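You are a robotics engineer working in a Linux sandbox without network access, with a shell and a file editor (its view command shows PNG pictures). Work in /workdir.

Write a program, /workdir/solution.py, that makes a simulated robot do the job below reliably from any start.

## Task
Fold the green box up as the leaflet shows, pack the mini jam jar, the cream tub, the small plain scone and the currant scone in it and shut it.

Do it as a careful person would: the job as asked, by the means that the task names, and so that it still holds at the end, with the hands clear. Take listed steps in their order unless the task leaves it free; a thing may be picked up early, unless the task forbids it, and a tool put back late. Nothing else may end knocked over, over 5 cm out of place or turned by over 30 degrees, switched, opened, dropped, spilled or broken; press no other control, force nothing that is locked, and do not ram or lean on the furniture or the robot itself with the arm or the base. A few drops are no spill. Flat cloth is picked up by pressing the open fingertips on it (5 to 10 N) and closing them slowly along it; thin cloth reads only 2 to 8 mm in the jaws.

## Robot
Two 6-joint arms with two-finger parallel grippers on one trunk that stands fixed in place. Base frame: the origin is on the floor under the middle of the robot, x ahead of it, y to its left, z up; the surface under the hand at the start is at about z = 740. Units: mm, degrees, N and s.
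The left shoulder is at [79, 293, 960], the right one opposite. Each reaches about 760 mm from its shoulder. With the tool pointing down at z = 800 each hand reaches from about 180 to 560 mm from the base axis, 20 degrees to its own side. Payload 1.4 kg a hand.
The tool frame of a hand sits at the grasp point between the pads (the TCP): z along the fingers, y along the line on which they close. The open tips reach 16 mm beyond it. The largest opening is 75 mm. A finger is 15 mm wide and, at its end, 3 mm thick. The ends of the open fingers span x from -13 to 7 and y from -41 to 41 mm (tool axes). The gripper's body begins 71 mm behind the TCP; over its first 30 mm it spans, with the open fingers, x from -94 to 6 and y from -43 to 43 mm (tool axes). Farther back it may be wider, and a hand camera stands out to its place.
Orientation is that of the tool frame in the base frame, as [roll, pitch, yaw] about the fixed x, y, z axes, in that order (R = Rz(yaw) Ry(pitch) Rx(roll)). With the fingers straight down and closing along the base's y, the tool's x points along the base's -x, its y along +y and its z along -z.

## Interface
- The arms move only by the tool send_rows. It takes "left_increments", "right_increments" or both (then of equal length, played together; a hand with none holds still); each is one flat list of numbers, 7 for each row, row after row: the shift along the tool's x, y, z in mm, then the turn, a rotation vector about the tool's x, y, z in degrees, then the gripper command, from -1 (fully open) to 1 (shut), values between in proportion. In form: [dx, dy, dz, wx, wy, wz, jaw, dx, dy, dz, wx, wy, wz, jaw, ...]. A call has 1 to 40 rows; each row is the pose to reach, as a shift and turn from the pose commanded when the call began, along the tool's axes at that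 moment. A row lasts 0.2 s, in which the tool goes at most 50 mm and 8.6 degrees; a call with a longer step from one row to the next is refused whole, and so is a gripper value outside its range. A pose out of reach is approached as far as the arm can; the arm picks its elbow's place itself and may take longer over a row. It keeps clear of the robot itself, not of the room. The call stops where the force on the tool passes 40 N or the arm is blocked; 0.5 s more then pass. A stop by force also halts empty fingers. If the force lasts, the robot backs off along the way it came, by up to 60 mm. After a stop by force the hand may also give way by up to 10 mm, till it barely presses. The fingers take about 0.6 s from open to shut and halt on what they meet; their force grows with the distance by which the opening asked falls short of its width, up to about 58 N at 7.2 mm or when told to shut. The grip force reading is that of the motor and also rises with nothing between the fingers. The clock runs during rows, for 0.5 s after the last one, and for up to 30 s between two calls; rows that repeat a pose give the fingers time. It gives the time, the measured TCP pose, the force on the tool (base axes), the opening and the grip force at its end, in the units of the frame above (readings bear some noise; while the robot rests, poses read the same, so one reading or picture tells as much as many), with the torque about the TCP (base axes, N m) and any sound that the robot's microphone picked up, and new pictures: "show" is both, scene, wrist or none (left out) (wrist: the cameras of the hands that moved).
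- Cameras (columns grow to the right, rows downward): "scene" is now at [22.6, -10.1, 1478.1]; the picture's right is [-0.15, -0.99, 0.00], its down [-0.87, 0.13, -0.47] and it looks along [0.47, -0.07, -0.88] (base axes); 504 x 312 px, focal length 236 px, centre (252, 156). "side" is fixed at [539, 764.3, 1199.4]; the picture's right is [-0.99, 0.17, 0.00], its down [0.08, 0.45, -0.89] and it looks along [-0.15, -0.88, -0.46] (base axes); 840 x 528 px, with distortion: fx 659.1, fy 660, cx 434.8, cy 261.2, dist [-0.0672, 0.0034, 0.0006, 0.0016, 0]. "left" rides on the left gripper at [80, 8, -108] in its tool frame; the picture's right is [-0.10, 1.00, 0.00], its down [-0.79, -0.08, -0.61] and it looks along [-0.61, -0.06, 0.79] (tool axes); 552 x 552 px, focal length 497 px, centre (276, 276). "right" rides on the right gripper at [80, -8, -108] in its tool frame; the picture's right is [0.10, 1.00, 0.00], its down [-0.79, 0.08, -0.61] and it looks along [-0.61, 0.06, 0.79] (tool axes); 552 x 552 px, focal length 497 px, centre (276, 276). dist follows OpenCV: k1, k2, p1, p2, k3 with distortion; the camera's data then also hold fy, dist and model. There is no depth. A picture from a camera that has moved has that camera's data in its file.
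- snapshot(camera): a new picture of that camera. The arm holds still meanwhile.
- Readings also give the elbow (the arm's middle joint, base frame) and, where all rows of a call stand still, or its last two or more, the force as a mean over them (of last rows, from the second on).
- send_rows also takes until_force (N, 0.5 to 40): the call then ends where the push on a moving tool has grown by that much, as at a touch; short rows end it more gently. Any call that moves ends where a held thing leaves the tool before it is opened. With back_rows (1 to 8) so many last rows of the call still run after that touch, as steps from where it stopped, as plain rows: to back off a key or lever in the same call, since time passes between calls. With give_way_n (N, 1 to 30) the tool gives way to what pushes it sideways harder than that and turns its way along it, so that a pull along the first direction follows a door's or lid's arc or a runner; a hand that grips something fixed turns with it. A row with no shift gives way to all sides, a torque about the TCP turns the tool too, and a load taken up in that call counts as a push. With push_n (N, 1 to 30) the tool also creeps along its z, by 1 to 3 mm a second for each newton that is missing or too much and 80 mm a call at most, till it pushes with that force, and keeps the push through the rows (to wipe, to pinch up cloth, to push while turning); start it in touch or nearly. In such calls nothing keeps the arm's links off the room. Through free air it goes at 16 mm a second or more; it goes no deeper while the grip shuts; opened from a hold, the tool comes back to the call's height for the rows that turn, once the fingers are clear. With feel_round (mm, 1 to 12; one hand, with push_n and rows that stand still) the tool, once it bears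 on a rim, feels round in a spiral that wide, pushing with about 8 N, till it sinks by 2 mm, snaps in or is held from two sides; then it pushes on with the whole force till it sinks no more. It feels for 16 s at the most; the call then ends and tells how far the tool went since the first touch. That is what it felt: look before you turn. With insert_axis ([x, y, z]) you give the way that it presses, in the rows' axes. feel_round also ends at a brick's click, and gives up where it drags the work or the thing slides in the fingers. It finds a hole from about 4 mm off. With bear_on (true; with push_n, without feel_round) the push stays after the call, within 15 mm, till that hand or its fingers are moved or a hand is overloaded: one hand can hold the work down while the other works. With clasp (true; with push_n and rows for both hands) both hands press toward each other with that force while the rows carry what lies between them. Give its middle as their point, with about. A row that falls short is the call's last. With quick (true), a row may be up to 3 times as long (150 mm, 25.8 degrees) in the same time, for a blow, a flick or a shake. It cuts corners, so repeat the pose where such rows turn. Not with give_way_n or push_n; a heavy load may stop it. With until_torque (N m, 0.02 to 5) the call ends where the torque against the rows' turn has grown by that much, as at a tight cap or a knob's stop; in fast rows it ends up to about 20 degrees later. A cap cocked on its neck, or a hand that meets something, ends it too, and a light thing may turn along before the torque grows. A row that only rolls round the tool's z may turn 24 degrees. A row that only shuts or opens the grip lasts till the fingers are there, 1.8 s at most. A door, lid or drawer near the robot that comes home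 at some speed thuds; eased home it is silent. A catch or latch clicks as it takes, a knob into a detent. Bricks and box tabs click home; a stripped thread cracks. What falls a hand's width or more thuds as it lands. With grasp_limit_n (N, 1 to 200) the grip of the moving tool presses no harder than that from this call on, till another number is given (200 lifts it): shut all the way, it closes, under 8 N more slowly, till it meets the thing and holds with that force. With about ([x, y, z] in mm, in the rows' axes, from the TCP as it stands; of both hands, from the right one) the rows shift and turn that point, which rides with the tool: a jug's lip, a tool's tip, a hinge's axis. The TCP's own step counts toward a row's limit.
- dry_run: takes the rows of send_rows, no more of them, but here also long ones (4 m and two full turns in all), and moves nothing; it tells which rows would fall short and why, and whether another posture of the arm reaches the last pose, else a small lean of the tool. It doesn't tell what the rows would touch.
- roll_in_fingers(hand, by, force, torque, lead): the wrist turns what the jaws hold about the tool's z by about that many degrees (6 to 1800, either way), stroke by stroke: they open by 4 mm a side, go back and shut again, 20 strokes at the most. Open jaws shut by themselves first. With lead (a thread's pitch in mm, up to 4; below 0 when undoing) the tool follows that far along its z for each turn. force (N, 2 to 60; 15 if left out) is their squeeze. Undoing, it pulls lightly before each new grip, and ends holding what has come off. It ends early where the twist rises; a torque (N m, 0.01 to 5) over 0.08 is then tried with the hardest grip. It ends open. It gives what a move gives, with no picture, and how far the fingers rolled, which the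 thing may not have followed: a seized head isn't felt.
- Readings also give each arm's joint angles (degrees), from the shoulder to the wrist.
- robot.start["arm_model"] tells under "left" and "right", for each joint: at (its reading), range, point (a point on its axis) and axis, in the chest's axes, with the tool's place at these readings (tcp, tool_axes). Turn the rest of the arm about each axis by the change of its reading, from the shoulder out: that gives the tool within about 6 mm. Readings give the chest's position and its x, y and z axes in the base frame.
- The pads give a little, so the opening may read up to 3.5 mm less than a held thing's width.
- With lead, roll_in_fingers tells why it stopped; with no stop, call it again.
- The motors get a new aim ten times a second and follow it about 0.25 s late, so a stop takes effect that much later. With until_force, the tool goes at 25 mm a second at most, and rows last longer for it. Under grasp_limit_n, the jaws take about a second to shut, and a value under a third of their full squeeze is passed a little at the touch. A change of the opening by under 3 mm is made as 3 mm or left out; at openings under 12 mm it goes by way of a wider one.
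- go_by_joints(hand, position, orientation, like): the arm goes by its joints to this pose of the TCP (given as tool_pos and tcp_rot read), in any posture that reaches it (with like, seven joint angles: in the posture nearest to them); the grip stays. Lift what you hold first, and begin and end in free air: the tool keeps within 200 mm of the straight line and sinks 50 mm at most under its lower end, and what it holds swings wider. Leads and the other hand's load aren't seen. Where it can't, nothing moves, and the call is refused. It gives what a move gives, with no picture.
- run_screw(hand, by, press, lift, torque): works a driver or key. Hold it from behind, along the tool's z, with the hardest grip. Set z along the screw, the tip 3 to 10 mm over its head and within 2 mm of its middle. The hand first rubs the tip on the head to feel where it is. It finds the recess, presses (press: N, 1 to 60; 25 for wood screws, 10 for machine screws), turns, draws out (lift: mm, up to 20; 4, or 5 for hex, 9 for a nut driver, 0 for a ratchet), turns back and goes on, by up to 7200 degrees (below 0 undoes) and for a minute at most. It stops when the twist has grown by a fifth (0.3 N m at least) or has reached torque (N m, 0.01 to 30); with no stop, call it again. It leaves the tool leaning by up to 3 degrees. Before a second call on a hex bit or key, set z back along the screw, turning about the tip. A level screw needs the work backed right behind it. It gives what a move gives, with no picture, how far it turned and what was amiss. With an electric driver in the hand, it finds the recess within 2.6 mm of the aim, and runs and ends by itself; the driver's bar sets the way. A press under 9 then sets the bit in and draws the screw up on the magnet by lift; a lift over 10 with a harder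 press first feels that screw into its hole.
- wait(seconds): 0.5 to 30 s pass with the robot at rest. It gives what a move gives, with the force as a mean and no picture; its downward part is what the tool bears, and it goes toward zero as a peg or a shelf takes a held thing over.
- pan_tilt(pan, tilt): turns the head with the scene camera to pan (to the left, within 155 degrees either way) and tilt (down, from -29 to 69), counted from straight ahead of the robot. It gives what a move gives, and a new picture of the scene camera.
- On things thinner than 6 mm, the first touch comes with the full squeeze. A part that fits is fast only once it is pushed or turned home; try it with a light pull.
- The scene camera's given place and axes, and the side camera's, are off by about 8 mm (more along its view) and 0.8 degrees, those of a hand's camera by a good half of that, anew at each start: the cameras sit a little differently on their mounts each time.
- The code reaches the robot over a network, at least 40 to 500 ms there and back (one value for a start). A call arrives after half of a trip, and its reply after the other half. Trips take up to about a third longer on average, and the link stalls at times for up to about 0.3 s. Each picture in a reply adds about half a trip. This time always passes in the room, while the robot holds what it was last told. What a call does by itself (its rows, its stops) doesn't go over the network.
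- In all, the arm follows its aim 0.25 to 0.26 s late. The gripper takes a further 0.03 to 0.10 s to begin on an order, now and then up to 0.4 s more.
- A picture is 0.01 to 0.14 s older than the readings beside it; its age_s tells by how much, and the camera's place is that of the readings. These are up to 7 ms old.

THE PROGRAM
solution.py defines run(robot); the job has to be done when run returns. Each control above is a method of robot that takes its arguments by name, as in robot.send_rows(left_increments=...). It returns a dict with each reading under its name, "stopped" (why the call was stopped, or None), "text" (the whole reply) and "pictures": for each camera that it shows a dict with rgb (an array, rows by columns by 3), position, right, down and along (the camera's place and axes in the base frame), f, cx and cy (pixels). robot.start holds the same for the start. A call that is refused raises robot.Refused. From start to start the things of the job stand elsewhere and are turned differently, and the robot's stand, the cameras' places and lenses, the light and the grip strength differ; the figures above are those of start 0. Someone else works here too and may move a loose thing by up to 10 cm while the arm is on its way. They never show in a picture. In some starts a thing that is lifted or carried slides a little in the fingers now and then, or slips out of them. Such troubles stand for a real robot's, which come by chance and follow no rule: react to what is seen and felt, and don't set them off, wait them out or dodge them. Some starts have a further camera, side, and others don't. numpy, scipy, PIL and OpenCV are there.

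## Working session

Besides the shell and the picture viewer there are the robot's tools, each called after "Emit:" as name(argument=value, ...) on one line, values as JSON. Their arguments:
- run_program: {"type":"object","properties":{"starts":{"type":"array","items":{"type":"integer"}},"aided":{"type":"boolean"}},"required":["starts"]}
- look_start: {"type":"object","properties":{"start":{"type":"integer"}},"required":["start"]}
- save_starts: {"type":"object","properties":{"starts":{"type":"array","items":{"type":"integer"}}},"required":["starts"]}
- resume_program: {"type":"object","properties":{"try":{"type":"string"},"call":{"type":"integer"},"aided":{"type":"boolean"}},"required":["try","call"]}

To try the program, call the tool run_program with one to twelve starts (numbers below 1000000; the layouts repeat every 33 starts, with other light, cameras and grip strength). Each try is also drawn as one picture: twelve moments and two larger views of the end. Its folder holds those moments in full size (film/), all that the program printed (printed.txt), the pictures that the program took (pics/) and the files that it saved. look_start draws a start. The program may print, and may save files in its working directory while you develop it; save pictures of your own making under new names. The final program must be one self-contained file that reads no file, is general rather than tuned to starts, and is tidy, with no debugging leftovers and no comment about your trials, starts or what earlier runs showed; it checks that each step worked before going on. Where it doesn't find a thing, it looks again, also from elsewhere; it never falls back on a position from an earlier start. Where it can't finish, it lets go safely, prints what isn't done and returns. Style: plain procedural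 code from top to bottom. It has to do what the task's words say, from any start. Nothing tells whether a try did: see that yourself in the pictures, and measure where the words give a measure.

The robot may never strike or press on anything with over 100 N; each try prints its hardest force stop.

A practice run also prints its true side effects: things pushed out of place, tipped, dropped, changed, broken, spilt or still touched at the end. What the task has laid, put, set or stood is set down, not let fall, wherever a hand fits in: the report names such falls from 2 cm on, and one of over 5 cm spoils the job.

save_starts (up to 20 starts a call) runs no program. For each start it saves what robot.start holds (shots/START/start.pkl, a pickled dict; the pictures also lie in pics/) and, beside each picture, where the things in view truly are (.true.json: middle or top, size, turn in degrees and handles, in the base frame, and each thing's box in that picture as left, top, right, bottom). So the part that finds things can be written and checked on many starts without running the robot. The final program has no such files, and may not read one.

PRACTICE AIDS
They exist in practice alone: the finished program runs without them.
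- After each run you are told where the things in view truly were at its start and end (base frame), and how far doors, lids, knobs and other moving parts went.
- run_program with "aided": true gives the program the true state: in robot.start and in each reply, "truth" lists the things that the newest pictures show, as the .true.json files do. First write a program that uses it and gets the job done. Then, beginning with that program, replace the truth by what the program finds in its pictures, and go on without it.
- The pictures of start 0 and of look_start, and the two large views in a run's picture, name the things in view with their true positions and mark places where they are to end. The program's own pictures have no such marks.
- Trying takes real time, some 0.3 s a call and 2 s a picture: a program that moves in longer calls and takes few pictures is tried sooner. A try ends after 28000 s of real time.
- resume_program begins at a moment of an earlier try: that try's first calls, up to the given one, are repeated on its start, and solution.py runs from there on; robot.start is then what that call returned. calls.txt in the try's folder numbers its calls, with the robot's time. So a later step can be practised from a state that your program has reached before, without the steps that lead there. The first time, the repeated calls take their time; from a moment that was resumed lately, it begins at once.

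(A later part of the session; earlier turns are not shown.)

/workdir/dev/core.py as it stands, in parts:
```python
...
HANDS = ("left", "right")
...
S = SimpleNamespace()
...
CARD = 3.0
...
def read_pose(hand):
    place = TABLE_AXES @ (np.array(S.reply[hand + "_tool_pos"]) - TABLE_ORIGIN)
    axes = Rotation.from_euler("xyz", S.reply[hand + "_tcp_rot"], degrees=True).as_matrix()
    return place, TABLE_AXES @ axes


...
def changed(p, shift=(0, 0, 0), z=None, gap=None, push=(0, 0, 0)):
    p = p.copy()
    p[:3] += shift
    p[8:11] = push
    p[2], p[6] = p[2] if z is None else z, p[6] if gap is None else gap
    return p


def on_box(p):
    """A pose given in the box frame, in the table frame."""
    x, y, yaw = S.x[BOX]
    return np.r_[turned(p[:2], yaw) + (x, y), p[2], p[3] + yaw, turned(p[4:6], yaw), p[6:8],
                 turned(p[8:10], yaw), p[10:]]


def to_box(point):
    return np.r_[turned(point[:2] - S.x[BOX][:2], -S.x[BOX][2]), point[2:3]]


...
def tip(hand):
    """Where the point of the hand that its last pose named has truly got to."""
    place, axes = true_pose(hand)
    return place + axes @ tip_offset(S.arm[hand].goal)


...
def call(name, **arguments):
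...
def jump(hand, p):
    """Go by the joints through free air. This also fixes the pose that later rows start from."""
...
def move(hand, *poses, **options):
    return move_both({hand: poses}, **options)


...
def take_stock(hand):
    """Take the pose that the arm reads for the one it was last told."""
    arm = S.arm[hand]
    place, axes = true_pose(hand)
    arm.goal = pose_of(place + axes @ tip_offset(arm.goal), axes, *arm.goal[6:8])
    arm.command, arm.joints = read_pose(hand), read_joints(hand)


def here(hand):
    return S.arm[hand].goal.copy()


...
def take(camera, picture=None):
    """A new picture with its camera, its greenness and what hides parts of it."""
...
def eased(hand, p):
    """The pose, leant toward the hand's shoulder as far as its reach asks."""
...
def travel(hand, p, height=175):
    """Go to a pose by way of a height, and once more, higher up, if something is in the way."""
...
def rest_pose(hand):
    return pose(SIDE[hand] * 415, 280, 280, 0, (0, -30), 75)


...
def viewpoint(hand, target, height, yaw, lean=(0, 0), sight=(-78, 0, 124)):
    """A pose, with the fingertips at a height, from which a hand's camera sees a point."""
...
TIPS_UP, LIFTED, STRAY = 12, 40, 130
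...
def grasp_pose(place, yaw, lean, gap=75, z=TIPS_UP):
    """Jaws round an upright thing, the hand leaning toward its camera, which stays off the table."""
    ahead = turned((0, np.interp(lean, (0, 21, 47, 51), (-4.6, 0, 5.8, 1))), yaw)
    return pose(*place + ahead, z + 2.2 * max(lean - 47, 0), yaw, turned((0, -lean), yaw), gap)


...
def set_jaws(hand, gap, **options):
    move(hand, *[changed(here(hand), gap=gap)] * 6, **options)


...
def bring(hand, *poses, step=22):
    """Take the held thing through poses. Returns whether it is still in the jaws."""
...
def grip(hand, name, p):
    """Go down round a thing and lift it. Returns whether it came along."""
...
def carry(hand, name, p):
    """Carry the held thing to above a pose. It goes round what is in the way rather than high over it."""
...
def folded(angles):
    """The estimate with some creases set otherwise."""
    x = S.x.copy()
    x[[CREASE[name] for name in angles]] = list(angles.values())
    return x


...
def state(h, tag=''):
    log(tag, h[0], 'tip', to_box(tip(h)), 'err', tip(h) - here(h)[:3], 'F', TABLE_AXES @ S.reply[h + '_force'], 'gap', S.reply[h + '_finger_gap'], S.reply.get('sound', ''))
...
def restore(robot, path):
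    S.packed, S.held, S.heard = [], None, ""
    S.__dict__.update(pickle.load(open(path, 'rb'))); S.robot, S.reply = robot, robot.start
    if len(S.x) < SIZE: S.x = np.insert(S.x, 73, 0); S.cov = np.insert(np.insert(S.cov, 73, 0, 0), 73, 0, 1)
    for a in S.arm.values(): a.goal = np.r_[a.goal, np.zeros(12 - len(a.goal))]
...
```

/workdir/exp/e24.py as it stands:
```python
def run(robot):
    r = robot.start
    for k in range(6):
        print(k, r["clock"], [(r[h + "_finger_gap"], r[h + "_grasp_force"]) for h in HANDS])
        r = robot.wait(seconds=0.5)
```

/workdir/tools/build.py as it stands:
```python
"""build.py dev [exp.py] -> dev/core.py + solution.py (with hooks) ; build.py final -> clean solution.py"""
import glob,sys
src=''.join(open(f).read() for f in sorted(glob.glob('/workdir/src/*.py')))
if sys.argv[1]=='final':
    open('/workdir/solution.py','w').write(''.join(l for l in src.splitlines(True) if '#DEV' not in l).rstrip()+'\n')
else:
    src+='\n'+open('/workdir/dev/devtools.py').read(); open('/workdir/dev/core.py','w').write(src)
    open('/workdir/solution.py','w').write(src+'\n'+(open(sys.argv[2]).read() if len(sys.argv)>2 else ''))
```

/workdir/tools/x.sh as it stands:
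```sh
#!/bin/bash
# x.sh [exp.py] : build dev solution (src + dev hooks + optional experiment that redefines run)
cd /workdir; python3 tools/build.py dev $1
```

```bash
cd /workdir && cat > exp/e25.py <<'E'
def run(robot):
    restore(robot, '/workdir/runs/124_start2212/folded.pkl')
    for h in HANDS: take_stock(h)
    for h in HANDS: S.arm[h].goal[6] = 75
    for h in HANDS: jump(h, rest_pose(h))
    hand, name, yaw, lean = 'left', 'second scone', 9, 44
    S.things[name] = place = np.array([-393.5, 662.])
    p = grasp_pose(place, yaw, lean)
    travel(hand, viewpoint(hand, np.r_[S.things[name], 30], 150, yaw, sight=(-45, 0, 124)))
    travel(hand, changed(p, z=58), 100)
    take(hand)
    move(hand, p, step=12)
    take(hand); state(hand, 'down')
    set_jaws(hand, 41.5, grasp_limit_n=3)
    state(hand, f"closed {S.reply[hand + '_grasp_force']}")
    take(hand)
    bring(hand, changed(p, z=LIFTED), step=12)
    state(hand, f"lifted {S.reply[hand + '_grasp_force']}")
    take(hand)
    print(open('log.txt').read())
E
tools/x.sh exp/e25.py
```

```text
(no output)
```

Emit:
resume_program(try="124_start2212", call=413)

```text
start 2212: the program ran to its end; ended at 992 s after 11 calls; force stops 0; side effects: tea fruit is still touched; picture: runs/127_start2212/film.png
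truly, at the start (base frame, mm): green box middle [499.0, 203.0, 742.0], turned 135.0 degrees; mini jam jar middle [411.0, -196.0, 761.0], turned 112.0 degrees; green box inside top [496.0, 201.0, 743.0], turned 135.0 degrees; cream tub middle [520.0, -319.0, 757.0], turned -59.0 degrees; small plain scone middle [421.0, 407.0, 758.0], turned -68.0 degrees; currant scone middle [651.0, 391.0, 758.0], turned 141.0 degrees; green box tuck flap middle [304.0, 6.0, 742.0], turned to 0.0 degrees (shut 90.0, open 0.0); striped candy cane middle [349.0, 484.0, 786.0], turned -90.0 degrees; gingerbread fence middle [349.0, 568.0, 770.0], turned -90.0 degrees; green box lid middle [367.0, 70.0, 742.0], turned to -0.0 degrees (shut 90.0, open 0.0); pointed fir biscuit middle [399.0, 522.0, 791.0], turned -90.0 degrees; red door biscuit middle [349.0, 651.0, 777.0], turned -90.0 degrees; green box left lid wing middle [450.0, -13.0, 742.0], turned to -0.0 degrees (shut 90.0, open 0.0); green box right lid wing middle [283.0, 151.0, 742.0], turned to -0.0 degrees (shut 90.0, open 0.0); flat-topped fir biscuit middle [399.0, 618.0, 785.0], turned -90.0 degrees; gingerbread chimney middle [449.0, 487.0, 784.0], turned -90.0 degrees
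truly, at the end (base frame, mm): green box middle [388.0, 5.0, 741.0], turned -91.0 degrees; mini jam jar middle [410.0, -418.0, 761.0], turned 77.0 degrees; green box inside top [392.0, 5.0, 743.0], turned -91.0 degrees; cream tub middle [519.0, -357.0, 757.0], turned -65.0 degrees; small plain scone middle [503.0, -464.0, 758.0], turned 158.0 degrees; currant scone middle [649.0, 391.0, 782.0], turned 141.0 degrees; doorway gable middle [549.0, 570.0, 815.0], turned -90.0 degrees; gingerbread chimney middle [449.0, 487.0, 784.0], turned -90.0 degrees; gingerbread roof panel middle [499.0, 570.0, 798.0], turned -90.0 degrees; slotted biscuit stand middle [449.0, 570.0, 751.0], turned -90.0 degrees; pointed fir biscuit middle [399.0, 522.0, 791.0], turned -90.0 degrees; gingerbread side wall middle [449.0, 601.0, 784.0], turned -90.0 degrees; striped candy cane middle [349.0, 484.0, 786.0], turned -90.0 degrees; flat-topped fir biscuit middle [399.0, 618.0, 785.0], turned -90.0 degrees; green box left lid wing middle [452.0, 121.0, 868.0], turned to 0.2 degrees (shut 90.0, open 0.0); gingerbread fence middle [349.0, 568.0, 770.0], turned -90.0 degrees
truly, parts that move: green box tuck flap turns from 90 (shut) to 0 (open) degrees: 0 at the start, 0 to 0 on the way, 0 at the end; green box lid turns from 90 (shut) to 0 (open) degrees: -0 at the start, -0 to -0 on the way, -0 at the end; green box left lid wing turns from 90 (shut) to 0 (open) degrees: -0 at the start, -0 to 0.2 on the way, 0.2 at the end; green box right lid wing turns from 90 (shut) to 0 (open) degrees: -0 at the start, -0 to -0 on the way, -0 at the end
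#418 down l tip [-392.4  270.6   13.4] err [ 0.2 -0.   1.4] F [ 0.  -2.   0.3] gap 74.5 
#419 closed 2.0 l tip [-392.   269.5   10.6] err [ 0.5 -1.1 -1.4] F [ 0.1 -1.   1.3] gap 43.0 
#421 lifted 2.1 l tip [-391.   267.5   33.3] err [ 1.4 -3.2 -6.7] F [-0.2 -5.  -2.1] gap 43.0
```

```bash
cd /workdir && cat > exp/e25.py <<'E'
def run(robot):
    restore(robot, '/workdir/runs/124_start2212/folded.pkl')
    for h in HANDS: take_stock(h)
    for h in HANDS: S.arm[h].goal[6] = 75
    for h in HANDS: jump(h, rest_pose(h))
    hand, name, yaw, lean = 'left', 'second scone', 9, 44
    slot = (-42, 24)
    S.things[name] = place = np.array([-393.5, 662.])
    p = grasp_pose(place, yaw, lean)
    travel(hand, viewpoint(hand, np.r_[S.things[name], 30], 150, yaw, sight=(-45, 0, 124)))
    travel(hand, changed(p, z=58), 100)
    grip(hand, name, p)
    side = np.sign(to_box(tip(hand))[0])
    beside, edge, over, p = (grasp_pose(place, 0, lean, z=z) for place, z in (
        ((side * 225, -25), 66), ((side * 160, -25), 98), ((slot[0], min(slot[1], -5)), 98),
        (slot, TIPS_UP + CARD + 1)))
    over[4] = p[4] = -8 * np.round(slot[0] / 45)
    carry(hand, name, on_box(beside))
    F = lambda t: (state(hand, f"{t} {S.reply[hand + '_grasp_force']}"), take(hand), call('snapshot', camera='scene'))
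    F('beside')
    beside, edge, over, p = map(on_box, (beside, edge, over, p))
    bring(hand, edge, over); F('over')
    bring(hand, changed(p, z=58), changed(p, 12 * Z), step=12); F('low')
    bring(hand, changed(p, -Z), step=4); F('put')
    print(open('log.txt').read())
E
tools/x.sh exp/e25.py
```

```text
(no output)
```

Emit:
resume_program(try="124_start2212", call=413)

```text
start 2212: the program ran to its end; ended at 1007 s after 20 calls; force stops 0; side effects: tea fruit is still touched; picture: runs/128_start2212/film.png
truly, at the start (base frame, mm): green box middle [499.0, 203.0, 742.0], turned 135.0 degrees; mini jam jar middle [411.0, -196.0, 761.0], turned 112.0 degrees; green box inside top [496.0, 201.0, 743.0], turned 135.0 degrees; cream tub middle [520.0, -319.0, 757.0], turned -59.0 degrees; small plain scone middle [421.0, 407.0, 758.0], turned -68.0 degrees; currant scone middle [651.0, 391.0, 758.0], turned 141.0 degrees; green box tuck flap middle [304.0, 6.0, 742.0], turned to 0.0 degrees (shut 90.0, open 0.0); striped candy cane middle [349.0, 484.0, 786.0], turned -90.0 degrees; gingerbread fence middle [349.0, 568.0, 770.0], turned -90.0 degrees; green box lid middle [367.0, 70.0, 742.0], turned to -0.0 degrees (shut 90.0, open 0.0); pointed fir biscuit middle [399.0, 522.0, 791.0], turned -90.0 degrees; red door biscuit middle [349.0, 651.0, 777.0], turned -90.0 degrees; green box left lid wing middle [450.0, -13.0, 742.0], turned to -0.0 degrees (shut 90.0, open 0.0); green box right lid wing middle [283.0, 151.0, 742.0], turned to -0.0 degrees (shut 90.0, open 0.0); flat-topped fir biscuit middle [399.0, 618.0, 785.0], turned -90.0 degrees; gingerbread chimney middle [449.0, 487.0, 784.0], turned -90.0 degrees
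truly, at the end (base frame, mm): green box middle [388.0, 5.0, 741.0], turned -91.0 degrees; mini jam jar middle [410.0, -418.0, 761.0], turned 77.0 degrees; cream tub middle [519.0, -357.0, 757.0], turned -65.0 degrees; small plain scone middle [503.0, -464.0, 758.0], turned 158.0 degrees; currant scone middle [402.0, 47.0, 762.0], turned 132.0 degrees; green box back wall middle [450.0, 5.0, 775.0], turned to 89.7 degrees (shut 90.0, open 0.0); green box left outer wall middle [389.0, 109.0, 775.0], turned to 89.6 degrees (shut 90.0, open 0.0); green box left wall top middle [389.0, 106.0, 808.0], turned to 82.4 degrees (shut 90.0, open 0.0); green box front wall middle [326.0, 6.0, 774.0], turned to 89.2 degrees (shut 90.0, open 0.0); green box lid middle [451.0, 5.0, 867.0], turned to -0.2 degrees (shut 90.0, open 0.0); green box left lid wing middle [452.0, 121.0, 868.0], turned to 0.2 degrees (shut 90.0, open 0.0); green box right inner wall middle [387.0, -91.0, 776.0], turned to 97.7 degrees (shut 90.0, open 0.0); green box right outer wall middle [387.0, -98.0, 775.0], turned to 89.6 degrees (shut 90.0, open 0.0); green box right wall top middle [387.0, -95.0, 808.0], turned to 81.6 degrees (shut 90.0, open 0.0); green box right lid wing middle [449.0, -112.0, 868.0], turned to 0.2 degrees (shut 90.0, open 0.0); green box tuck flap middle [451.0, 5.0, 957.0], turned to 0.1 degrees (shut 90.0, open 0.0)
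truly, parts that move: green box tuck flap turns from 90 (shut) to 0 (open) degrees: 0 at the start, 0 to 0.1 on the way, 0.1 at the end; green box lid turns from 90 (shut) to 0 (open) degrees: -0 at the start, -0.2 to -0 on the way, -0.2 at the end; green box left lid wing turns from 90 (shut) to 0 (open) degrees: -0 at the start, -0 to 0.2 on the way, 0.2 at the end; green box right lid wing turns from 90 (shut) to 0 (open) degrees: -0 at the start, -0 to 0.2 on the way, 0.2 at the end; green box left outer wall turns from 90 (shut) to 0 (open) degrees: 89.6 at the start, 89.6 to 89.6 on the way, 89.6 at the end; green box left wall top turns from 90 (shut) to 0 (open) degrees: 82.4 at the start, 82.4 to 82.4 on the way, 82.4 at the end; green box left inner wall turns from 90 (shut) to 0 (open) degrees: 97 at the start, 97 to 97 on the way, 97 at the end; green box front wall turns from 90 (shut) to 0 (open) degrees: 89.1 at the start, 89.1 to 89.2 on the way, 89.2 at the end
#417 EXTRA {'stopped in row 6 (left hand)': 'the held thing left the tool; the commanded pose is now the measured one'}
#417 STOP grip/set_jaws stopped in row 6 (left hand): the held thing left the tool; the commanded pose is now the measured one []
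#418 closed second scone 2.5 l tip [-391.6  271.3   13.5] err [0.9 0.7 1.5] F [ 0.5 -8.   1.6] gap 41.6 
#419 carry 40 0 335 1.0
#420 beside 2.4 l tip [-224.8  -19.8   40.2] err [0.2 0.  0.2] F [ 0.6  2.5 -0.1] gap 41.6 
#423 over 2.6 l tip [-41.2  -0.5  96.5] err [ 0.8 -0.6 -1.5] F [-3.5 -1.3  0.4] gap 41.6 
#426 low 2.8 l tip [-42.9  28.2  26.2] err [-0.9 -1.  -1.8] F [ 1.3 -1.   0.9] gap 41.6 
#429 put 2.9 l tip [-40.7  30.3  17.6] err [1.3 1.1 2.6] F [-0.5 -1.   3.2] gap 41.6
```

```bash
cd /workdir && cat > exp/e25.py <<'E'
def run(robot):
    restore(robot, '/workdir/runs/124_start2212/folded.pkl')
    for h in HANDS: take_stock(h)
    for h in HANDS: S.arm[h].goal[6] = 75
    for h in HANDS: jump(h, rest_pose(h))
    hand, name, yaw, lean = 'left', 'second scone', 9, 44
    slot = (-42, 24)
    S.things[name] = place = np.array([-393.5, 662.])
    p = grasp_pose(place, yaw, lean)
    travel(hand, viewpoint(hand, np.r_[S.things[name], 30], 150, yaw, sight=(-45, 0, 124)))
    travel(hand, changed(p, z=58), 100)
    take(hand)
    move(hand, p, step=12)
    take(hand); state(hand, 'down')
    set_jaws(hand, 41.5, grasp_limit_n=3)
    state(hand, f"closed {S.reply[hand + '_grasp_force']}")
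    take(hand)
    bring(hand, changed(p, z=LIFTED), step=12)
    side = np.sign(to_box(tip(hand))[0])
    beside, edge, over, p = (grasp_pose(place, 0, lean, z=z) for place, z in (
        ((side * 225, -25), 66), ((side * 160, -25), 98), ((slot[0], min(slot[1], -5)), 98),
        (slot, TIPS_UP + CARD + 1)))
    over[4] = p[4] = -8 * np.round(slot[0] / 45)
    carry(hand, name, on_box(beside))
    F = lambda t: (state(hand, f"{t} {S.reply[hand + '_grasp_force']}"))
    F('beside')
    beside, edge, over, p = map(on_box, (beside, edge, over, p))
    bring(hand, edge, over); F('over')
    bring(hand, changed(p, z=58), changed(p, 12 * Z), step=12); F('low')
    bring(hand, changed(p, -Z), step=4); F('put'); take(hand)
    set_jaws(hand, 59, grasp_limit_n=200); F('open'); take(hand)
    move(hand, eased(hand, changed(here(hand), z=max(here(hand)[2], 60))), step=20); F('up'); take(hand)
    move(hand, changed(over, gap=here(hand)[6]), changed(beside, z=140), step=25); F('out')
    print(open('log.txt').read())
E
tools/x.sh exp/e25.py
```

```text
(no output)
```

Emit:
resume_program(try="124_start2212", call=413)

```text
start 2212: the program ran to its end; ended at 1015 s after 21 calls; force stops 0; side effects: none; picture: runs/129_start2212/film.png
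truly, at the start (base frame, mm): green box middle [499.0, 203.0, 742.0], turned 135.0 degrees; mini jam jar middle [411.0, -196.0, 761.0], turned 112.0 degrees; green box inside top [496.0, 201.0, 743.0], turned 135.0 degrees; cream tub middle [520.0, -319.0, 757.0], turned -59.0 degrees; small plain scone middle [421.0, 407.0, 758.0], turned -68.0 degrees; currant scone middle [651.0, 391.0, 758.0], turned 141.0 degrees; green box tuck flap middle [304.0, 6.0, 742.0], turned to 0.0 degrees (shut 90.0, open 0.0); striped candy cane middle [349.0, 484.0, 786.0], turned -90.0 degrees; gingerbread fence middle [349.0, 568.0, 770.0], turned -90.0 degrees; green box lid middle [367.0, 70.0, 742.0], turned to -0.0 degrees (shut 90.0, open 0.0); pointed fir biscuit middle [399.0, 522.0, 791.0], turned -90.0 degrees; red door biscuit middle [349.0, 651.0, 777.0], turned -90.0 degrees; green box left lid wing middle [450.0, -13.0, 742.0], turned to -0.0 degrees (shut 90.0, open 0.0); green box right lid wing middle [283.0, 151.0, 742.0], turned to -0.0 degrees (shut 90.0, open 0.0); flat-topped fir biscuit middle [399.0, 618.0, 785.0], turned -90.0 degrees; gingerbread chimney middle [449.0, 487.0, 784.0], turned -90.0 degrees
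truly, at the end (base frame, mm): green box middle [388.0, 5.0, 741.0], turned -91.0 degrees; mini jam jar middle [410.0, -418.0, 761.0], turned 77.0 degrees; green box inside top [392.0, 5.0, 743.0], turned -91.0 degrees; cream tub middle [519.0, -357.0, 757.0], turned -65.0 degrees; small plain scone middle [503.0, -464.0, 758.0], turned 158.0 degrees; currant scone middle [403.0, 47.0, 761.0], turned 132.0 degrees; green box left lid wing middle [452.0, 121.0, 868.0], turned to 0.2 degrees (shut 90.0, open 0.0); green box left wall top middle [389.0, 106.0, 808.0], turned to 82.4 degrees (shut 90.0, open 0.0); green box left outer wall middle [389.0, 109.0, 775.0], turned to 89.6 degrees (shut 90.0, open 0.0); green box left inner wall middle [389.0, 102.0, 776.0], turned to 96.9 degrees (shut 90.0, open 0.0); green box lid middle [451.0, 5.0, 867.0], turned to -0.2 degrees (shut 90.0, open 0.0); green box tuck flap middle [451.0, 5.0, 957.0], turned to 0.1 degrees (shut 90.0, open 0.0); green box front wall middle [326.0, 6.0, 774.0], turned to 89.2 degrees (shut 90.0, open 0.0); green box back wall middle [450.0, 5.0, 775.0], turned to 89.7 degrees (shut 90.0, open 0.0); striped candy cane middle [349.0, 484.0, 786.0], turned -90.0 degrees; gingerbread chimney middle [449.0, 487.0, 784.0], turned -90.0 degrees
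truly, parts that move: green box tuck flap turns from 90 (shut) to 0 (open) degrees: 0 at the start, 0 to 0.1 on the way, 0.1 at the end; green box lid turns from 90 (shut) to 0 (open) degrees: -0 at the start, -0.2 to -0 on the way, -0.2 at the end; green box left lid wing turns from 90 (shut) to 0 (open) degrees: -0 at the start, -0 to 0.2 on the way, 0.2 at the end; green box right lid wing turns from 90 (shut) to 0 (open) degrees: -0 at the start, -0 to -0 on the way, -0 at the end; green box left outer wall turns from 90 (shut) to 0 (open) degrees: 89.6 at the start, 89.6 to 89.6 on the way, 89.6 at the end; green box left wall top turns from 90 (shut) to 0 (open) degrees: 82.4 at the start, 82.4 to 82.4 on the way, 82.4 at the end; green box left inner wall turns from 90 (shut) to 0 (open) degrees: 97 at the start, 96.9 to 97 on the way, 96.9 at the end; green box front wall turns from 90 (shut) to 0 (open) degrees: 89.1 at the start, 89.1 to 89.2 on the way, 89.2 at the end
#418 down l tip [-392.2  270.8   14.5] err [0.4 0.2 2.5] F [-1.2  0.1  1.6] gap 74.5 
#419 closed 2.0 l tip [-392.   271.2   13.5] err [0.6 0.6 1.5] F [-0.6 -0.6  1.1] gap 43.0 
#421 carry 40 0 335 1.0
#422 EXTRA {'stopped in row 4 (left hand)': 'the held thing left the tool; the commanded pose is now the measured one'}
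#422 STOP carry/bring stopped in row 4 (left hand): the held thing left the tool; the commanded pose is now the measured one []
#423 beside 2.7 l tip [-225.2  -20.2   38.9] err [-0.2 -0.3 -1.1] F [-0.4  2.2 -0.7] gap 41.6 
#424 over 2.6 l tip [-41.7  -0.3  96.6] err [ 0.3 -0.5 -1.4] F [-2.8 -2.1  0. ] gap 41.6 
#425 low 3.1 l tip [-42.3  28.6  27.2] err [-0.4 -0.5 -0.8] F [-0.1  0.   1. ] gap 41.6 
#426 put 2.7 l tip [-40.3  31.2  18. ] err [1.7 2.  3. ] F [ 0.  -1.   2.8] gap 41.6 
#428 open 0.0 l tip [-40.9  30.7  17.6] err [1.2 1.6 2.6] F [ 0.9 -0.8  2.6] gap 58.8 
#430 up 0.1 l tip [-41.8  30.2  59.3] err [ 0.2  1.1 -0.7] F [ 0.2  0.4 -1.8] gap 58.8 
#432 out 0.2 l tip [-224.1  -18.9  142.1] err [0.9 0.9 2.1] F [2.3 1.7 0.7] gap 73.8
```

```bash
cd /workdir && tools/x.sh exp/e24.py
```

```text
(no output)
```

Emit:
resume_program(try="124_start2212", call=426)

```text
start 2212: the program ran to its end; ended at 1013 s after 6 calls; force stops 0; side effects: tea fruit broken; tea fruit is still touched; picture: runs/130_start2212/film.png
truly, at the start (base frame, mm): green box middle [499.0, 203.0, 742.0], turned 135.0 degrees; mini jam jar middle [411.0, -196.0, 761.0], turned 112.0 degrees; green box inside top [496.0, 201.0, 743.0], turned 135.0 degrees; cream tub middle [520.0, -319.0, 757.0], turned -59.0 degrees; small plain scone middle [421.0, 407.0, 758.0], turned -68.0 degrees; currant scone middle [651.0, 391.0, 758.0], turned 141.0 degrees; green box tuck flap middle [304.0, 6.0, 742.0], turned to 0.0 degrees (shut 90.0, open 0.0); striped candy cane middle [349.0, 484.0, 786.0], turned -90.0 degrees; gingerbread fence middle [349.0, 568.0, 770.0], turned -90.0 degrees; green box lid middle [367.0, 70.0, 742.0], turned to -0.0 degrees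 (shut 90.0, open 0.0); pointed fir biscuit middle [399.0, 522.0, 791.0], turned -90.0 degrees; red door biscuit middle [349.0, 651.0, 777.0], turned -90.0 degrees; green box left lid wing middle [450.0, -13.0, 742.0], turned to -0.0 degrees (shut 90.0, open 0.0); green box right lid wing middle [283.0, 151.0, 742.0], turned to -0.0 degrees (shut 90.0, open 0.0); flat-topped fir biscuit middle [399.0, 618.0, 785.0], turned -90.0 degrees; gingerbread chimney middle [449.0, 487.0, 784.0], turned -90.0 degrees
truly, at the end (base frame, mm): green box middle [388.0, 5.0, 741.0], turned -91.0 degrees; mini jam jar middle [410.0, -418.0, 761.0], turned 77.0 degrees; cream tub middle [519.0, -357.0, 757.0], turned -65.0 degrees; small plain scone middle [503.0, -464.0, 758.0], turned 158.0 degrees; currant scone middle [404.0, 46.0, 761.0], turned 133.0 degrees; green box back wall middle [450.0, 5.0, 775.0], turned to 89.7 degrees (shut 90.0, open 0.0); green box left outer wall middle [389.0, 109.0, 775.0], turned to 89.6 degrees (shut 90.0, open 0.0); green box left wall top middle [389.0, 106.0, 808.0], turned to 82.4 degrees (shut 90.0, open 0.0); green box front wall middle [326.0, 6.0, 774.0], turned to 89.3 degrees (shut 90.0, open 0.0); green box lid middle [450.0, 5.0, 867.0], turned to -0.2 degrees (shut 90.0, open 0.0); green box left lid wing middle [452.0, 121.0, 868.0], turned to 0.2 degrees (shut 90.0, open 0.0); green box right inner wall middle [387.0, -91.0, 776.0], turned to 97.7 degrees (shut 90.0, open 0.0); green box right outer wall middle [387.0, -98.0, 775.0], turned to 89.6 degrees (shut 90.0, open 0.0); green box right wall top middle [387.0, -95.0, 808.0], turned to 81.6 degrees (shut 90.0, open 0.0); green box right lid wing middle [449.0, -112.0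, 868.0], turned to 0.2 degrees (shut 90.0, open 0.0); green box tuck flap middle [451.0, 5.0, 957.0], turned to 0.1 degrees (shut 90.0, open 0.0)
truly, parts that move: green box tuck flap turns from 90 (shut) to 0 (open) degrees: 0 at the start, 0 to 0.1 on the way, 0.1 at the end; green box lid turns from 90 (shut) to 0 (open) degrees: -0 at the start, -0.2 to -0 on the way, -0.2 at the end; green box left lid wing turns from 90 (shut) to 0 (open) degrees: -0 at the start, -0 to 0.2 on the way, 0.2 at the end; green box right lid wing turns from 90 (shut) to 0 (open) degrees: -0 at the start, -0 to 0.2 on the way, 0.2 at the end; green box left outer wall turns from 90 (shut) to 0 (open) degrees: 89.6 at the start, 89.6 to 89.6 on the way, 89.6 at the end; green box left wall top turns from 90 (shut) to 0 (open) degrees: 82.4 at the start, 82.4 to 82.4 on the way, 82.4 at the end; green box left inner wall turns from 90 (shut) to 0 (open) degrees: 97 at the start, 96.9 to 97 on the way, 96.9 at the end; green box front wall turns from 90 (shut) to 0 (open) degrees: 89.1 at the start, 89.1 to 89.3 on the way, 89.3 at the end
0 1005.4 [(43.0, 1.5), (74.5, 0.2)]
1 1006.6 [(41.6, 0.6), (74.5, 0.0)]
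2 1007.9 [(41.6, 0.8), (74.5, 0.0)]
3 1009.2 [(41.6, 1.6), (74.5, 0.1)]
4 1010.5 [(41.6, 1.4), (74.5, 0.1)]
5 1011.7 [(41.6, 1.2), (74.5, 0.0)]
```

Emit:
resume_program(try="124_start2212", call=424)

```text
start 2212: the program ran to its end; ended at 1009 s after 6 calls; force stops 0; side effects: tea fruit is still touched; picture: runs/131_start2212/film.png
truly, at the start (base frame, mm): green box middle [499.0, 203.0, 742.0], turned 135.0 degrees; mini jam jar middle [411.0, -196.0, 761.0], turned 112.0 degrees; green box inside top [496.0, 201.0, 743.0], turned 135.0 degrees; cream tub middle [520.0, -319.0, 757.0], turned -59.0 degrees; small plain scone middle [421.0, 407.0, 758.0], turned -68.0 degrees; currant scone middle [651.0, 391.0, 758.0], turned 141.0 degrees; green box tuck flap middle [304.0, 6.0, 742.0], turned to 0.0 degrees (shut 90.0, open 0.0); striped candy cane middle [349.0, 484.0, 786.0], turned -90.0 degrees; gingerbread fence middle [349.0, 568.0, 770.0], turned -90.0 degrees; green box lid middle [367.0, 70.0, 742.0], turned to -0.0 degrees (shut 90.0, open 0.0); pointed fir biscuit middle [399.0, 522.0, 791.0], turned -90.0 degrees; red door biscuit middle [349.0, 651.0, 777.0], turned -90.0 degrees; green box left lid wing middle [450.0, -13.0, 742.0], turned to -0.0 degrees (shut 90.0, open 0.0); green box right lid wing middle [283.0, 151.0, 742.0], turned to -0.0 degrees (shut 90.0, open 0.0); flat-topped fir biscuit middle [399.0, 618.0, 785.0], turned -90.0 degrees; gingerbread chimney middle [449.0, 487.0, 784.0], turned -90.0 degrees
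truly, at the end (base frame, mm): green box middle [388.0, 5.0, 741.0], turned -91.0 degrees; mini jam jar middle [410.0, -418.0, 761.0], turned 77.0 degrees; cream tub middle [519.0, -357.0, 757.0], turned -65.0 degrees; small plain scone middle [503.0, -464.0, 758.0], turned 158.0 degrees; currant scone middle [372.0, 47.0, 842.0], turned 133.0 degrees; green box left wall top middle [389.0, 106.0, 808.0], turned to 82.4 degrees (shut 90.0, open 0.0); green box lid middle [451.0, 5.0, 867.0], turned to -0.2 degrees (shut 90.0, open 0.0); green box left outer wall middle [389.0, 109.0, 775.0], turned to 89.6 degrees (shut 90.0, open 0.0); green box front wall middle [326.0, 6.0, 774.0], turned to 89.1 degrees (shut 90.0, open 0.0); green box left lid wing middle [452.0, 121.0, 868.0], turned to 0.2 degrees (shut 90.0, open 0.0); green box back wall middle [450.0, 5.0, 775.0], turned to 89.7 degrees (shut 90.0, open 0.0); green box tuck flap middle [451.0, 5.0, 957.0], turned to 0.1 degrees (shut 90.0, open 0.0); green box right wall top middle [387.0, -95.0, 808.0], turned to 81.6 degrees (shut 90.0, open 0.0); green box right inner wall middle [387.0, -91.0, 776.0], turned to 97.7 degrees (shut 90.0, open 0.0); green box right outer wall middle [387.0, -98.0, 775.0], turned to 89.6 degrees (shut 90.0, open 0.0); green box right lid wing middle [449.0, -112.0, 868.0], turned to 0.2 degrees (shut 90.0, open 0.0)
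truly, parts that move: green box tuck flap turns from 90 (shut) to 0 (open) degrees: 0 at the start, 0 to 0.1 on the way, 0.1 at the end; green box lid turns from 90 (shut) to 0 (open) degrees: -0 at the start, -0.2 to -0 on the way, -0.2 at the end; green box left lid wing turns from 90 (shut) to 0 (open) degrees: -0 at the start, -0 to 0.2 on the way, 0.2 at the end; green box right lid wing turns from 90 (shut) to 0 (open) degrees: -0 at the start, -0 to 0.2 on the way, 0.2 at the end; green box left outer wall turns from 90 (shut) to 0 (open) degrees: 89.6 at the start, 89.6 to 89.6 on the way, 89.6 at the end; green box left wall top turns from 90 (shut) to 0 (open) degrees: 82.4 at the start, 82.4 to 82.4 on the way, 82.4 at the end; green box left inner wall turns from 90 (shut) to 0 (open) degrees: 97 at the start, 97 to 97 on the way, 97 at the end; green box front wall turns from 90 (shut) to 0 (open) degrees: 89.1 at the start, 89.1 to 89.1 on the way, 89.1 at the end
0 1001.4 [(43.0, 1.6), (74.5, 0.2)]
1 1002.6 [(43.0, 2.0), (74.5, 0.1)]
2 1003.9 [(43.0, 2.5), (74.5, 0.1)]
3 1005.2 [(43.0, 2.1), (74.5, 0.1)]
4 1006.5 [(43.0, 2.0), (74.5, 0.1)]
5 1007.7 [(43.0, 2.4), (74.5, 0.1)]
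```

Emit:
resume_program(try="124_start2212", call=425)

```text
start 2212: the program ran to its end; ended at 1012 s after 6 calls; force stops 0; side effects: tea fruit is still touched; picture: runs/132_start2212/film.png
truly, at the start (base frame, mm): green box middle [499.0, 203.0, 742.0], turned 135.0 degrees; mini jam jar middle [411.0, -196.0, 761.0], turned 112.0 degrees; green box inside top [496.0, 201.0, 743.0], turned 135.0 degrees; cream tub middle [520.0, -319.0, 757.0], turned -59.0 degrees; small plain scone middle [421.0, 407.0, 758.0], turned -68.0 degrees; currant scone middle [651.0, 391.0, 758.0], turned 141.0 degrees; green box tuck flap middle [304.0, 6.0, 742.0], turned to 0.0 degrees (shut 90.0, open 0.0); striped candy cane middle [349.0, 484.0, 786.0], turned -90.0 degrees; gingerbread fence middle [349.0, 568.0, 770.0], turned -90.0 degrees; green box lid middle [367.0, 70.0, 742.0], turned to -0.0 degrees (shut 90.0, open 0.0); pointed fir biscuit middle [399.0, 522.0, 791.0], turned -90.0 degrees; red door biscuit middle [349.0, 651.0, 777.0], turned -90.0 degrees; green box left lid wing middle [450.0, -13.0, 742.0], turned to -0.0 degrees (shut 90.0, open 0.0); green box right lid wing middle [283.0, 151.0, 742.0], turned to -0.0 degrees (shut 90.0, open 0.0); flat-topped fir biscuit middle [399.0, 618.0, 785.0], turned -90.0 degrees; gingerbread chimney middle [449.0, 487.0, 784.0], turned -90.0 degrees
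truly, at the end (base frame, mm): green box middle [388.0, 5.0, 741.0], turned -91.0 degrees; mini jam jar middle [410.0, -418.0, 761.0], turned 77.0 degrees; cream tub middle [519.0, -357.0, 757.0], turned -65.0 degrees; small plain scone middle [503.0, -464.0, 758.0], turned 158.0 degrees; currant scone middle [402.0, 48.0, 772.0], turned 134.0 degrees; green box back wall middle [450.0, 5.0, 775.0], turned to 89.7 degrees (shut 90.0, open 0.0); green box left outer wall middle [389.0, 109.0, 775.0], turned to 89.6 degrees (shut 90.0, open 0.0); green box left wall top middle [389.0, 106.0, 808.0], turned to 82.4 degrees (shut 90.0, open 0.0); green box front wall middle [326.0, 6.0, 774.0], turned to 89.1 degrees (shut 90.0, open 0.0); green box lid middle [451.0, 5.0, 867.0], turned to -0.2 degrees (shut 90.0, open 0.0); green box left lid wing middle [452.0, 121.0, 868.0], turned to 0.2 degrees (shut 90.0, open 0.0); green box right inner wall middle [387.0, -91.0, 776.0], turned to 97.7 degrees (shut 90.0, open 0.0); green box right wall top middle [387.0, -95.0, 808.0], turned to 81.6 degrees (shut 90.0, open 0.0); green box right outer wall middle [387.0, -98.0, 775.0], turned to 89.6 degrees (shut 90.0, open 0.0); green box right lid wing middle [449.0, -112.0, 868.0], turned to 0.2 degrees (shut 90.0, open 0.0); green box tuck flap middle [451.0, 5.0, 957.0], turned to 0.1 degrees (shut 90.0, open 0.0)
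truly, parts that move: green box tuck flap turns from 90 (shut) to 0 (open) degrees: 0 at the start, 0 to 0.1 on the way, 0.1 at the end; green box lid turns from 90 (shut) to 0 (open) degrees: -0 at the start, -0.2 to -0 on the way, -0.2 at the end; green box left lid wing turns from 90 (shut) to 0 (open) degrees: -0 at the start, -0 to 0.2 on the way, 0.2 at the end; green box right lid wing turns from 90 (shut) to 0 (open) degrees: -0 at the start, -0 to 0.2 on the way, 0.2 at the end; green box left wall top turns from 90 (shut) to 0 (open) degrees: 82.4 at the start, 82.4 to 82.4 on the way, 82.4 at the end; green box left inner wall turns from 90 (shut) to 0 (open) degrees: 97 at the start, 97 to 97 on the way, 97 at the end; green box left outer wall turns from 90 (shut) to 0 (open) degrees: 89.6 at the start, 89.6 to 89.6 on the way, 89.6 at the end; green box front wall turns from 90 (shut) to 0 (open) degrees: 89.1 at the start, 89.1 to 89.1 on the way, 89.1 at the end
0 1003.8 [(43.0, 1.6), (74.5, 0.2)]
1 1005.0 [(43.0, 2.0), (74.5, 0.1)]
2 1006.3 [(43.0, 1.7), (74.5, 0.0)]
3 1007.6 [(43.0, 1.5), (74.5, 0.1)]
4 1008.9 [(43.0, 2.2), (74.5, 0.1)]
5 1010.1 [(43.0, 2.0), (74.5, 0.0)]
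```

```bash
cd /workdir && cat > exp/e26.py <<'E'
def run(robot):
    restore(robot, '/workdir/runs/124_start2212/folded.pkl')
    for h in HANDS: take_stock(h)
    h = 'left'
    down = -Z @ read_pose(h)[1]
    def go(d, n):
        r = call('send_rows', left_increments=[float(v) for k in range(1, n + 1) for v in (*down * d * k / n, 0, 0, 0, 1 - 41.5 / 37.5)])
        print(d, n, r['stopped'], to_box(tip(h)), r['left_force'], r['left_finger_gap'], r['left_grasp_force'])
    go(7, 4)
    for k in range(12): go(1.5, 1)
E
tools/x.sh exp/e26.py
```

```text
(no output)
```

Emit:
resume_program(try="124_start2212", call=425)

```text
start 2212: the program ran to its end; ended at 1017 s after 13 calls; force stops 0; side effects: tea fruit broken; tea fruit is still touched; picture: runs/133_start2212/film.png
truly, at the start (base frame, mm): green box middle [499.0, 203.0, 742.0], turned 135.0 degrees; mini jam jar middle [411.0, -196.0, 761.0], turned 112.0 degrees; green box inside top [496.0, 201.0, 743.0], turned 135.0 degrees; cream tub middle [520.0, -319.0, 757.0], turned -59.0 degrees; small plain scone middle [421.0, 407.0, 758.0], turned -68.0 degrees; currant scone middle [651.0, 391.0, 758.0], turned 141.0 degrees; green box tuck flap middle [304.0, 6.0, 742.0], turned to 0.0 degrees (shut 90.0, open 0.0); striped candy cane middle [349.0, 484.0, 786.0], turned -90.0 degrees; gingerbread fence middle [349.0, 568.0, 770.0], turned -90.0 degrees; green box lid middle [367.0, 70.0, 742.0], turned to -0.0 degrees (shut 90.0, open 0.0); pointed fir biscuit middle [399.0, 522.0, 791.0], turned -90.0 degrees; red door biscuit middle [349.0, 651.0, 777.0], turned -90.0 degrees; green box left lid wing middle [450.0, -13.0, 742.0], turned to -0.0 degrees (shut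 90.0, open 0.0); green box right lid wing middle [283.0, 151.0, 742.0], turned to -0.0 degrees (shut 90.0, open 0.0); flat-topped fir biscuit middle [399.0, 618.0, 785.0], turned -90.0 degrees; gingerbread chimney middle [449.0, 487.0, 784.0], turned -90.0 degrees
truly, at the end (base frame, mm): green box middle [388.0, 5.0, 741.0], turned -91.0 degrees; mini jam jar middle [410.0, -418.0, 761.0], turned 77.0 degrees; cream tub middle [519.0, -357.0, 757.0], turned -65.0 degrees; small plain scone middle [503.0, -464.0, 758.0], turned 158.0 degrees; currant scone middle [404.0, 44.0, 761.0], turned 132.0 degrees; green box back wall middle [450.0, 5.0, 775.0], turned to 89.7 degrees (shut 90.0, open 0.0); green box left outer wall middle [389.0, 109.0, 775.0], turned to 89.6 degrees (shut 90.0, open 0.0); green box left wall top middle [389.0, 106.0, 808.0], turned to 82.4 degrees (shut 90.0, open 0.0); green box front wall middle [326.0, 6.0, 774.0], turned to 89.3 degrees (shut 90.0, open 0.0); green box lid middle [450.0, 5.0, 867.0], turned to -0.2 degrees (shut 90.0, open 0.0); green box left lid wing middle [452.0, 121.0, 868.0], turned to 0.2 degrees (shut 90.0, open 0.0); green box right inner wall middle [387.0, -91.0, 776.0], turned to 97.7 degrees (shut 90.0, open 0.0); green box right outer wall middle [387.0, -98.0, 775.0], turned to 89.6 degrees (shut 90.0, open 0.0); green box right wall top middle [387.0, -95.0, 808.0], turned to 81.6 degrees (shut 90.0, open 0.0); green box right lid wing middle [449.0, -112.0, 868.0], turned to 0.2 degrees (shut 90.0, open 0.0); green box tuck flap middle [451.0, 5.0, 957.0], turned to 0.1 degrees (shut 90.0, open 0.0)
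truly, parts that move: green box tuck flap turns from 90 (shut) to 0 (open) degrees: 0 at the start, 0 to 0.1 on the way, 0.1 at the end; green box lid turns from 90 (shut) to 0 (open) degrees: -0 at the start, -0.2 to -0 on the way, -0.2 at the end; green box left lid wing turns from 90 (shut) to 0 (open) degrees: -0 at the start, -0 to 0.2 on the way, 0.2 at the end; green box right lid wing turns from 90 (shut) to 0 (open) degrees: -0 at the start, -0 to 0.2 on the way, 0.2 at the end; green box left wall top turns from 90 (shut) to 0 (open) degrees: 82.4 at the start, 82.4 to 82.4 on the way, 82.4 at the end; green box left inner wall turns from 90 (shut) to 0 (open) degrees: 97 at the start, 96.9 to 97 on the way, 96.9 at the end; green box left outer wall turns from 90 (shut) to 0 (open) degrees: 89.6 at the start, 89.6 to 89.6 on the way, 89.6 at the end; green box front wall turns from 90 (shut) to 0 (open) degrees: 89.1 at the start, 89.1 to 89.3 on the way, 89.3 at the end
7 4 None [-41.1  27.2  19.6] [0.2, -0.2, 1.5] 43.0 2.3
1.5 1 None [-41.1  27.3  17.9] [0.2, 0.1, 1.3] 43.0 1.7
1.5 1 None [-40.9  27.5  17.4] [-0.5, 0.5, 2.0] 43.0 1.9
1.5 1 None [-40.3  27.8  16.9] [-1.0, 0.4, 2.7] 43.0 1.7
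1.5 1 None [-39.9  28.3  15.9] [-1.8, 1.5, 3.6] 43.0 2.2
1.5 1 stopped in row 1 (left hand): the held thing left the tool; the commanded pose is now the measured one [-38.3  28.2  15.5] [1.1, -2.0, 1.0] 41.3 0.3
1.5 1 None [-37.8  28.1  15.5] [-1.0, 0.6, 1.4] 41.6 1.3
1.5 1 None [-38.   28.3  15.5] [-0.9, 0.8, 1.2] 41.6 0.9
1.5 1 None [-38.   28.3  15.5] [-1.0, 0.9, 2.0] 41.6 1.2
1.5 1 None [-37.3  29.2  15.3] [-0.9, 1.0, 1.9] 41.6 0.5
1.5 1 None [-36.8  29.7  15. ] [0.2, 0.0, 1.8] 41.6 0.7
1.5 1 None [-36.7  30.3  14. ] [-1.3, 0.9, 2.7] 41.3 1.4
1.5 1 None [-36.8  30.5  12.5] [-1.4, 1.2, 2.5] 41.3 1.4
```

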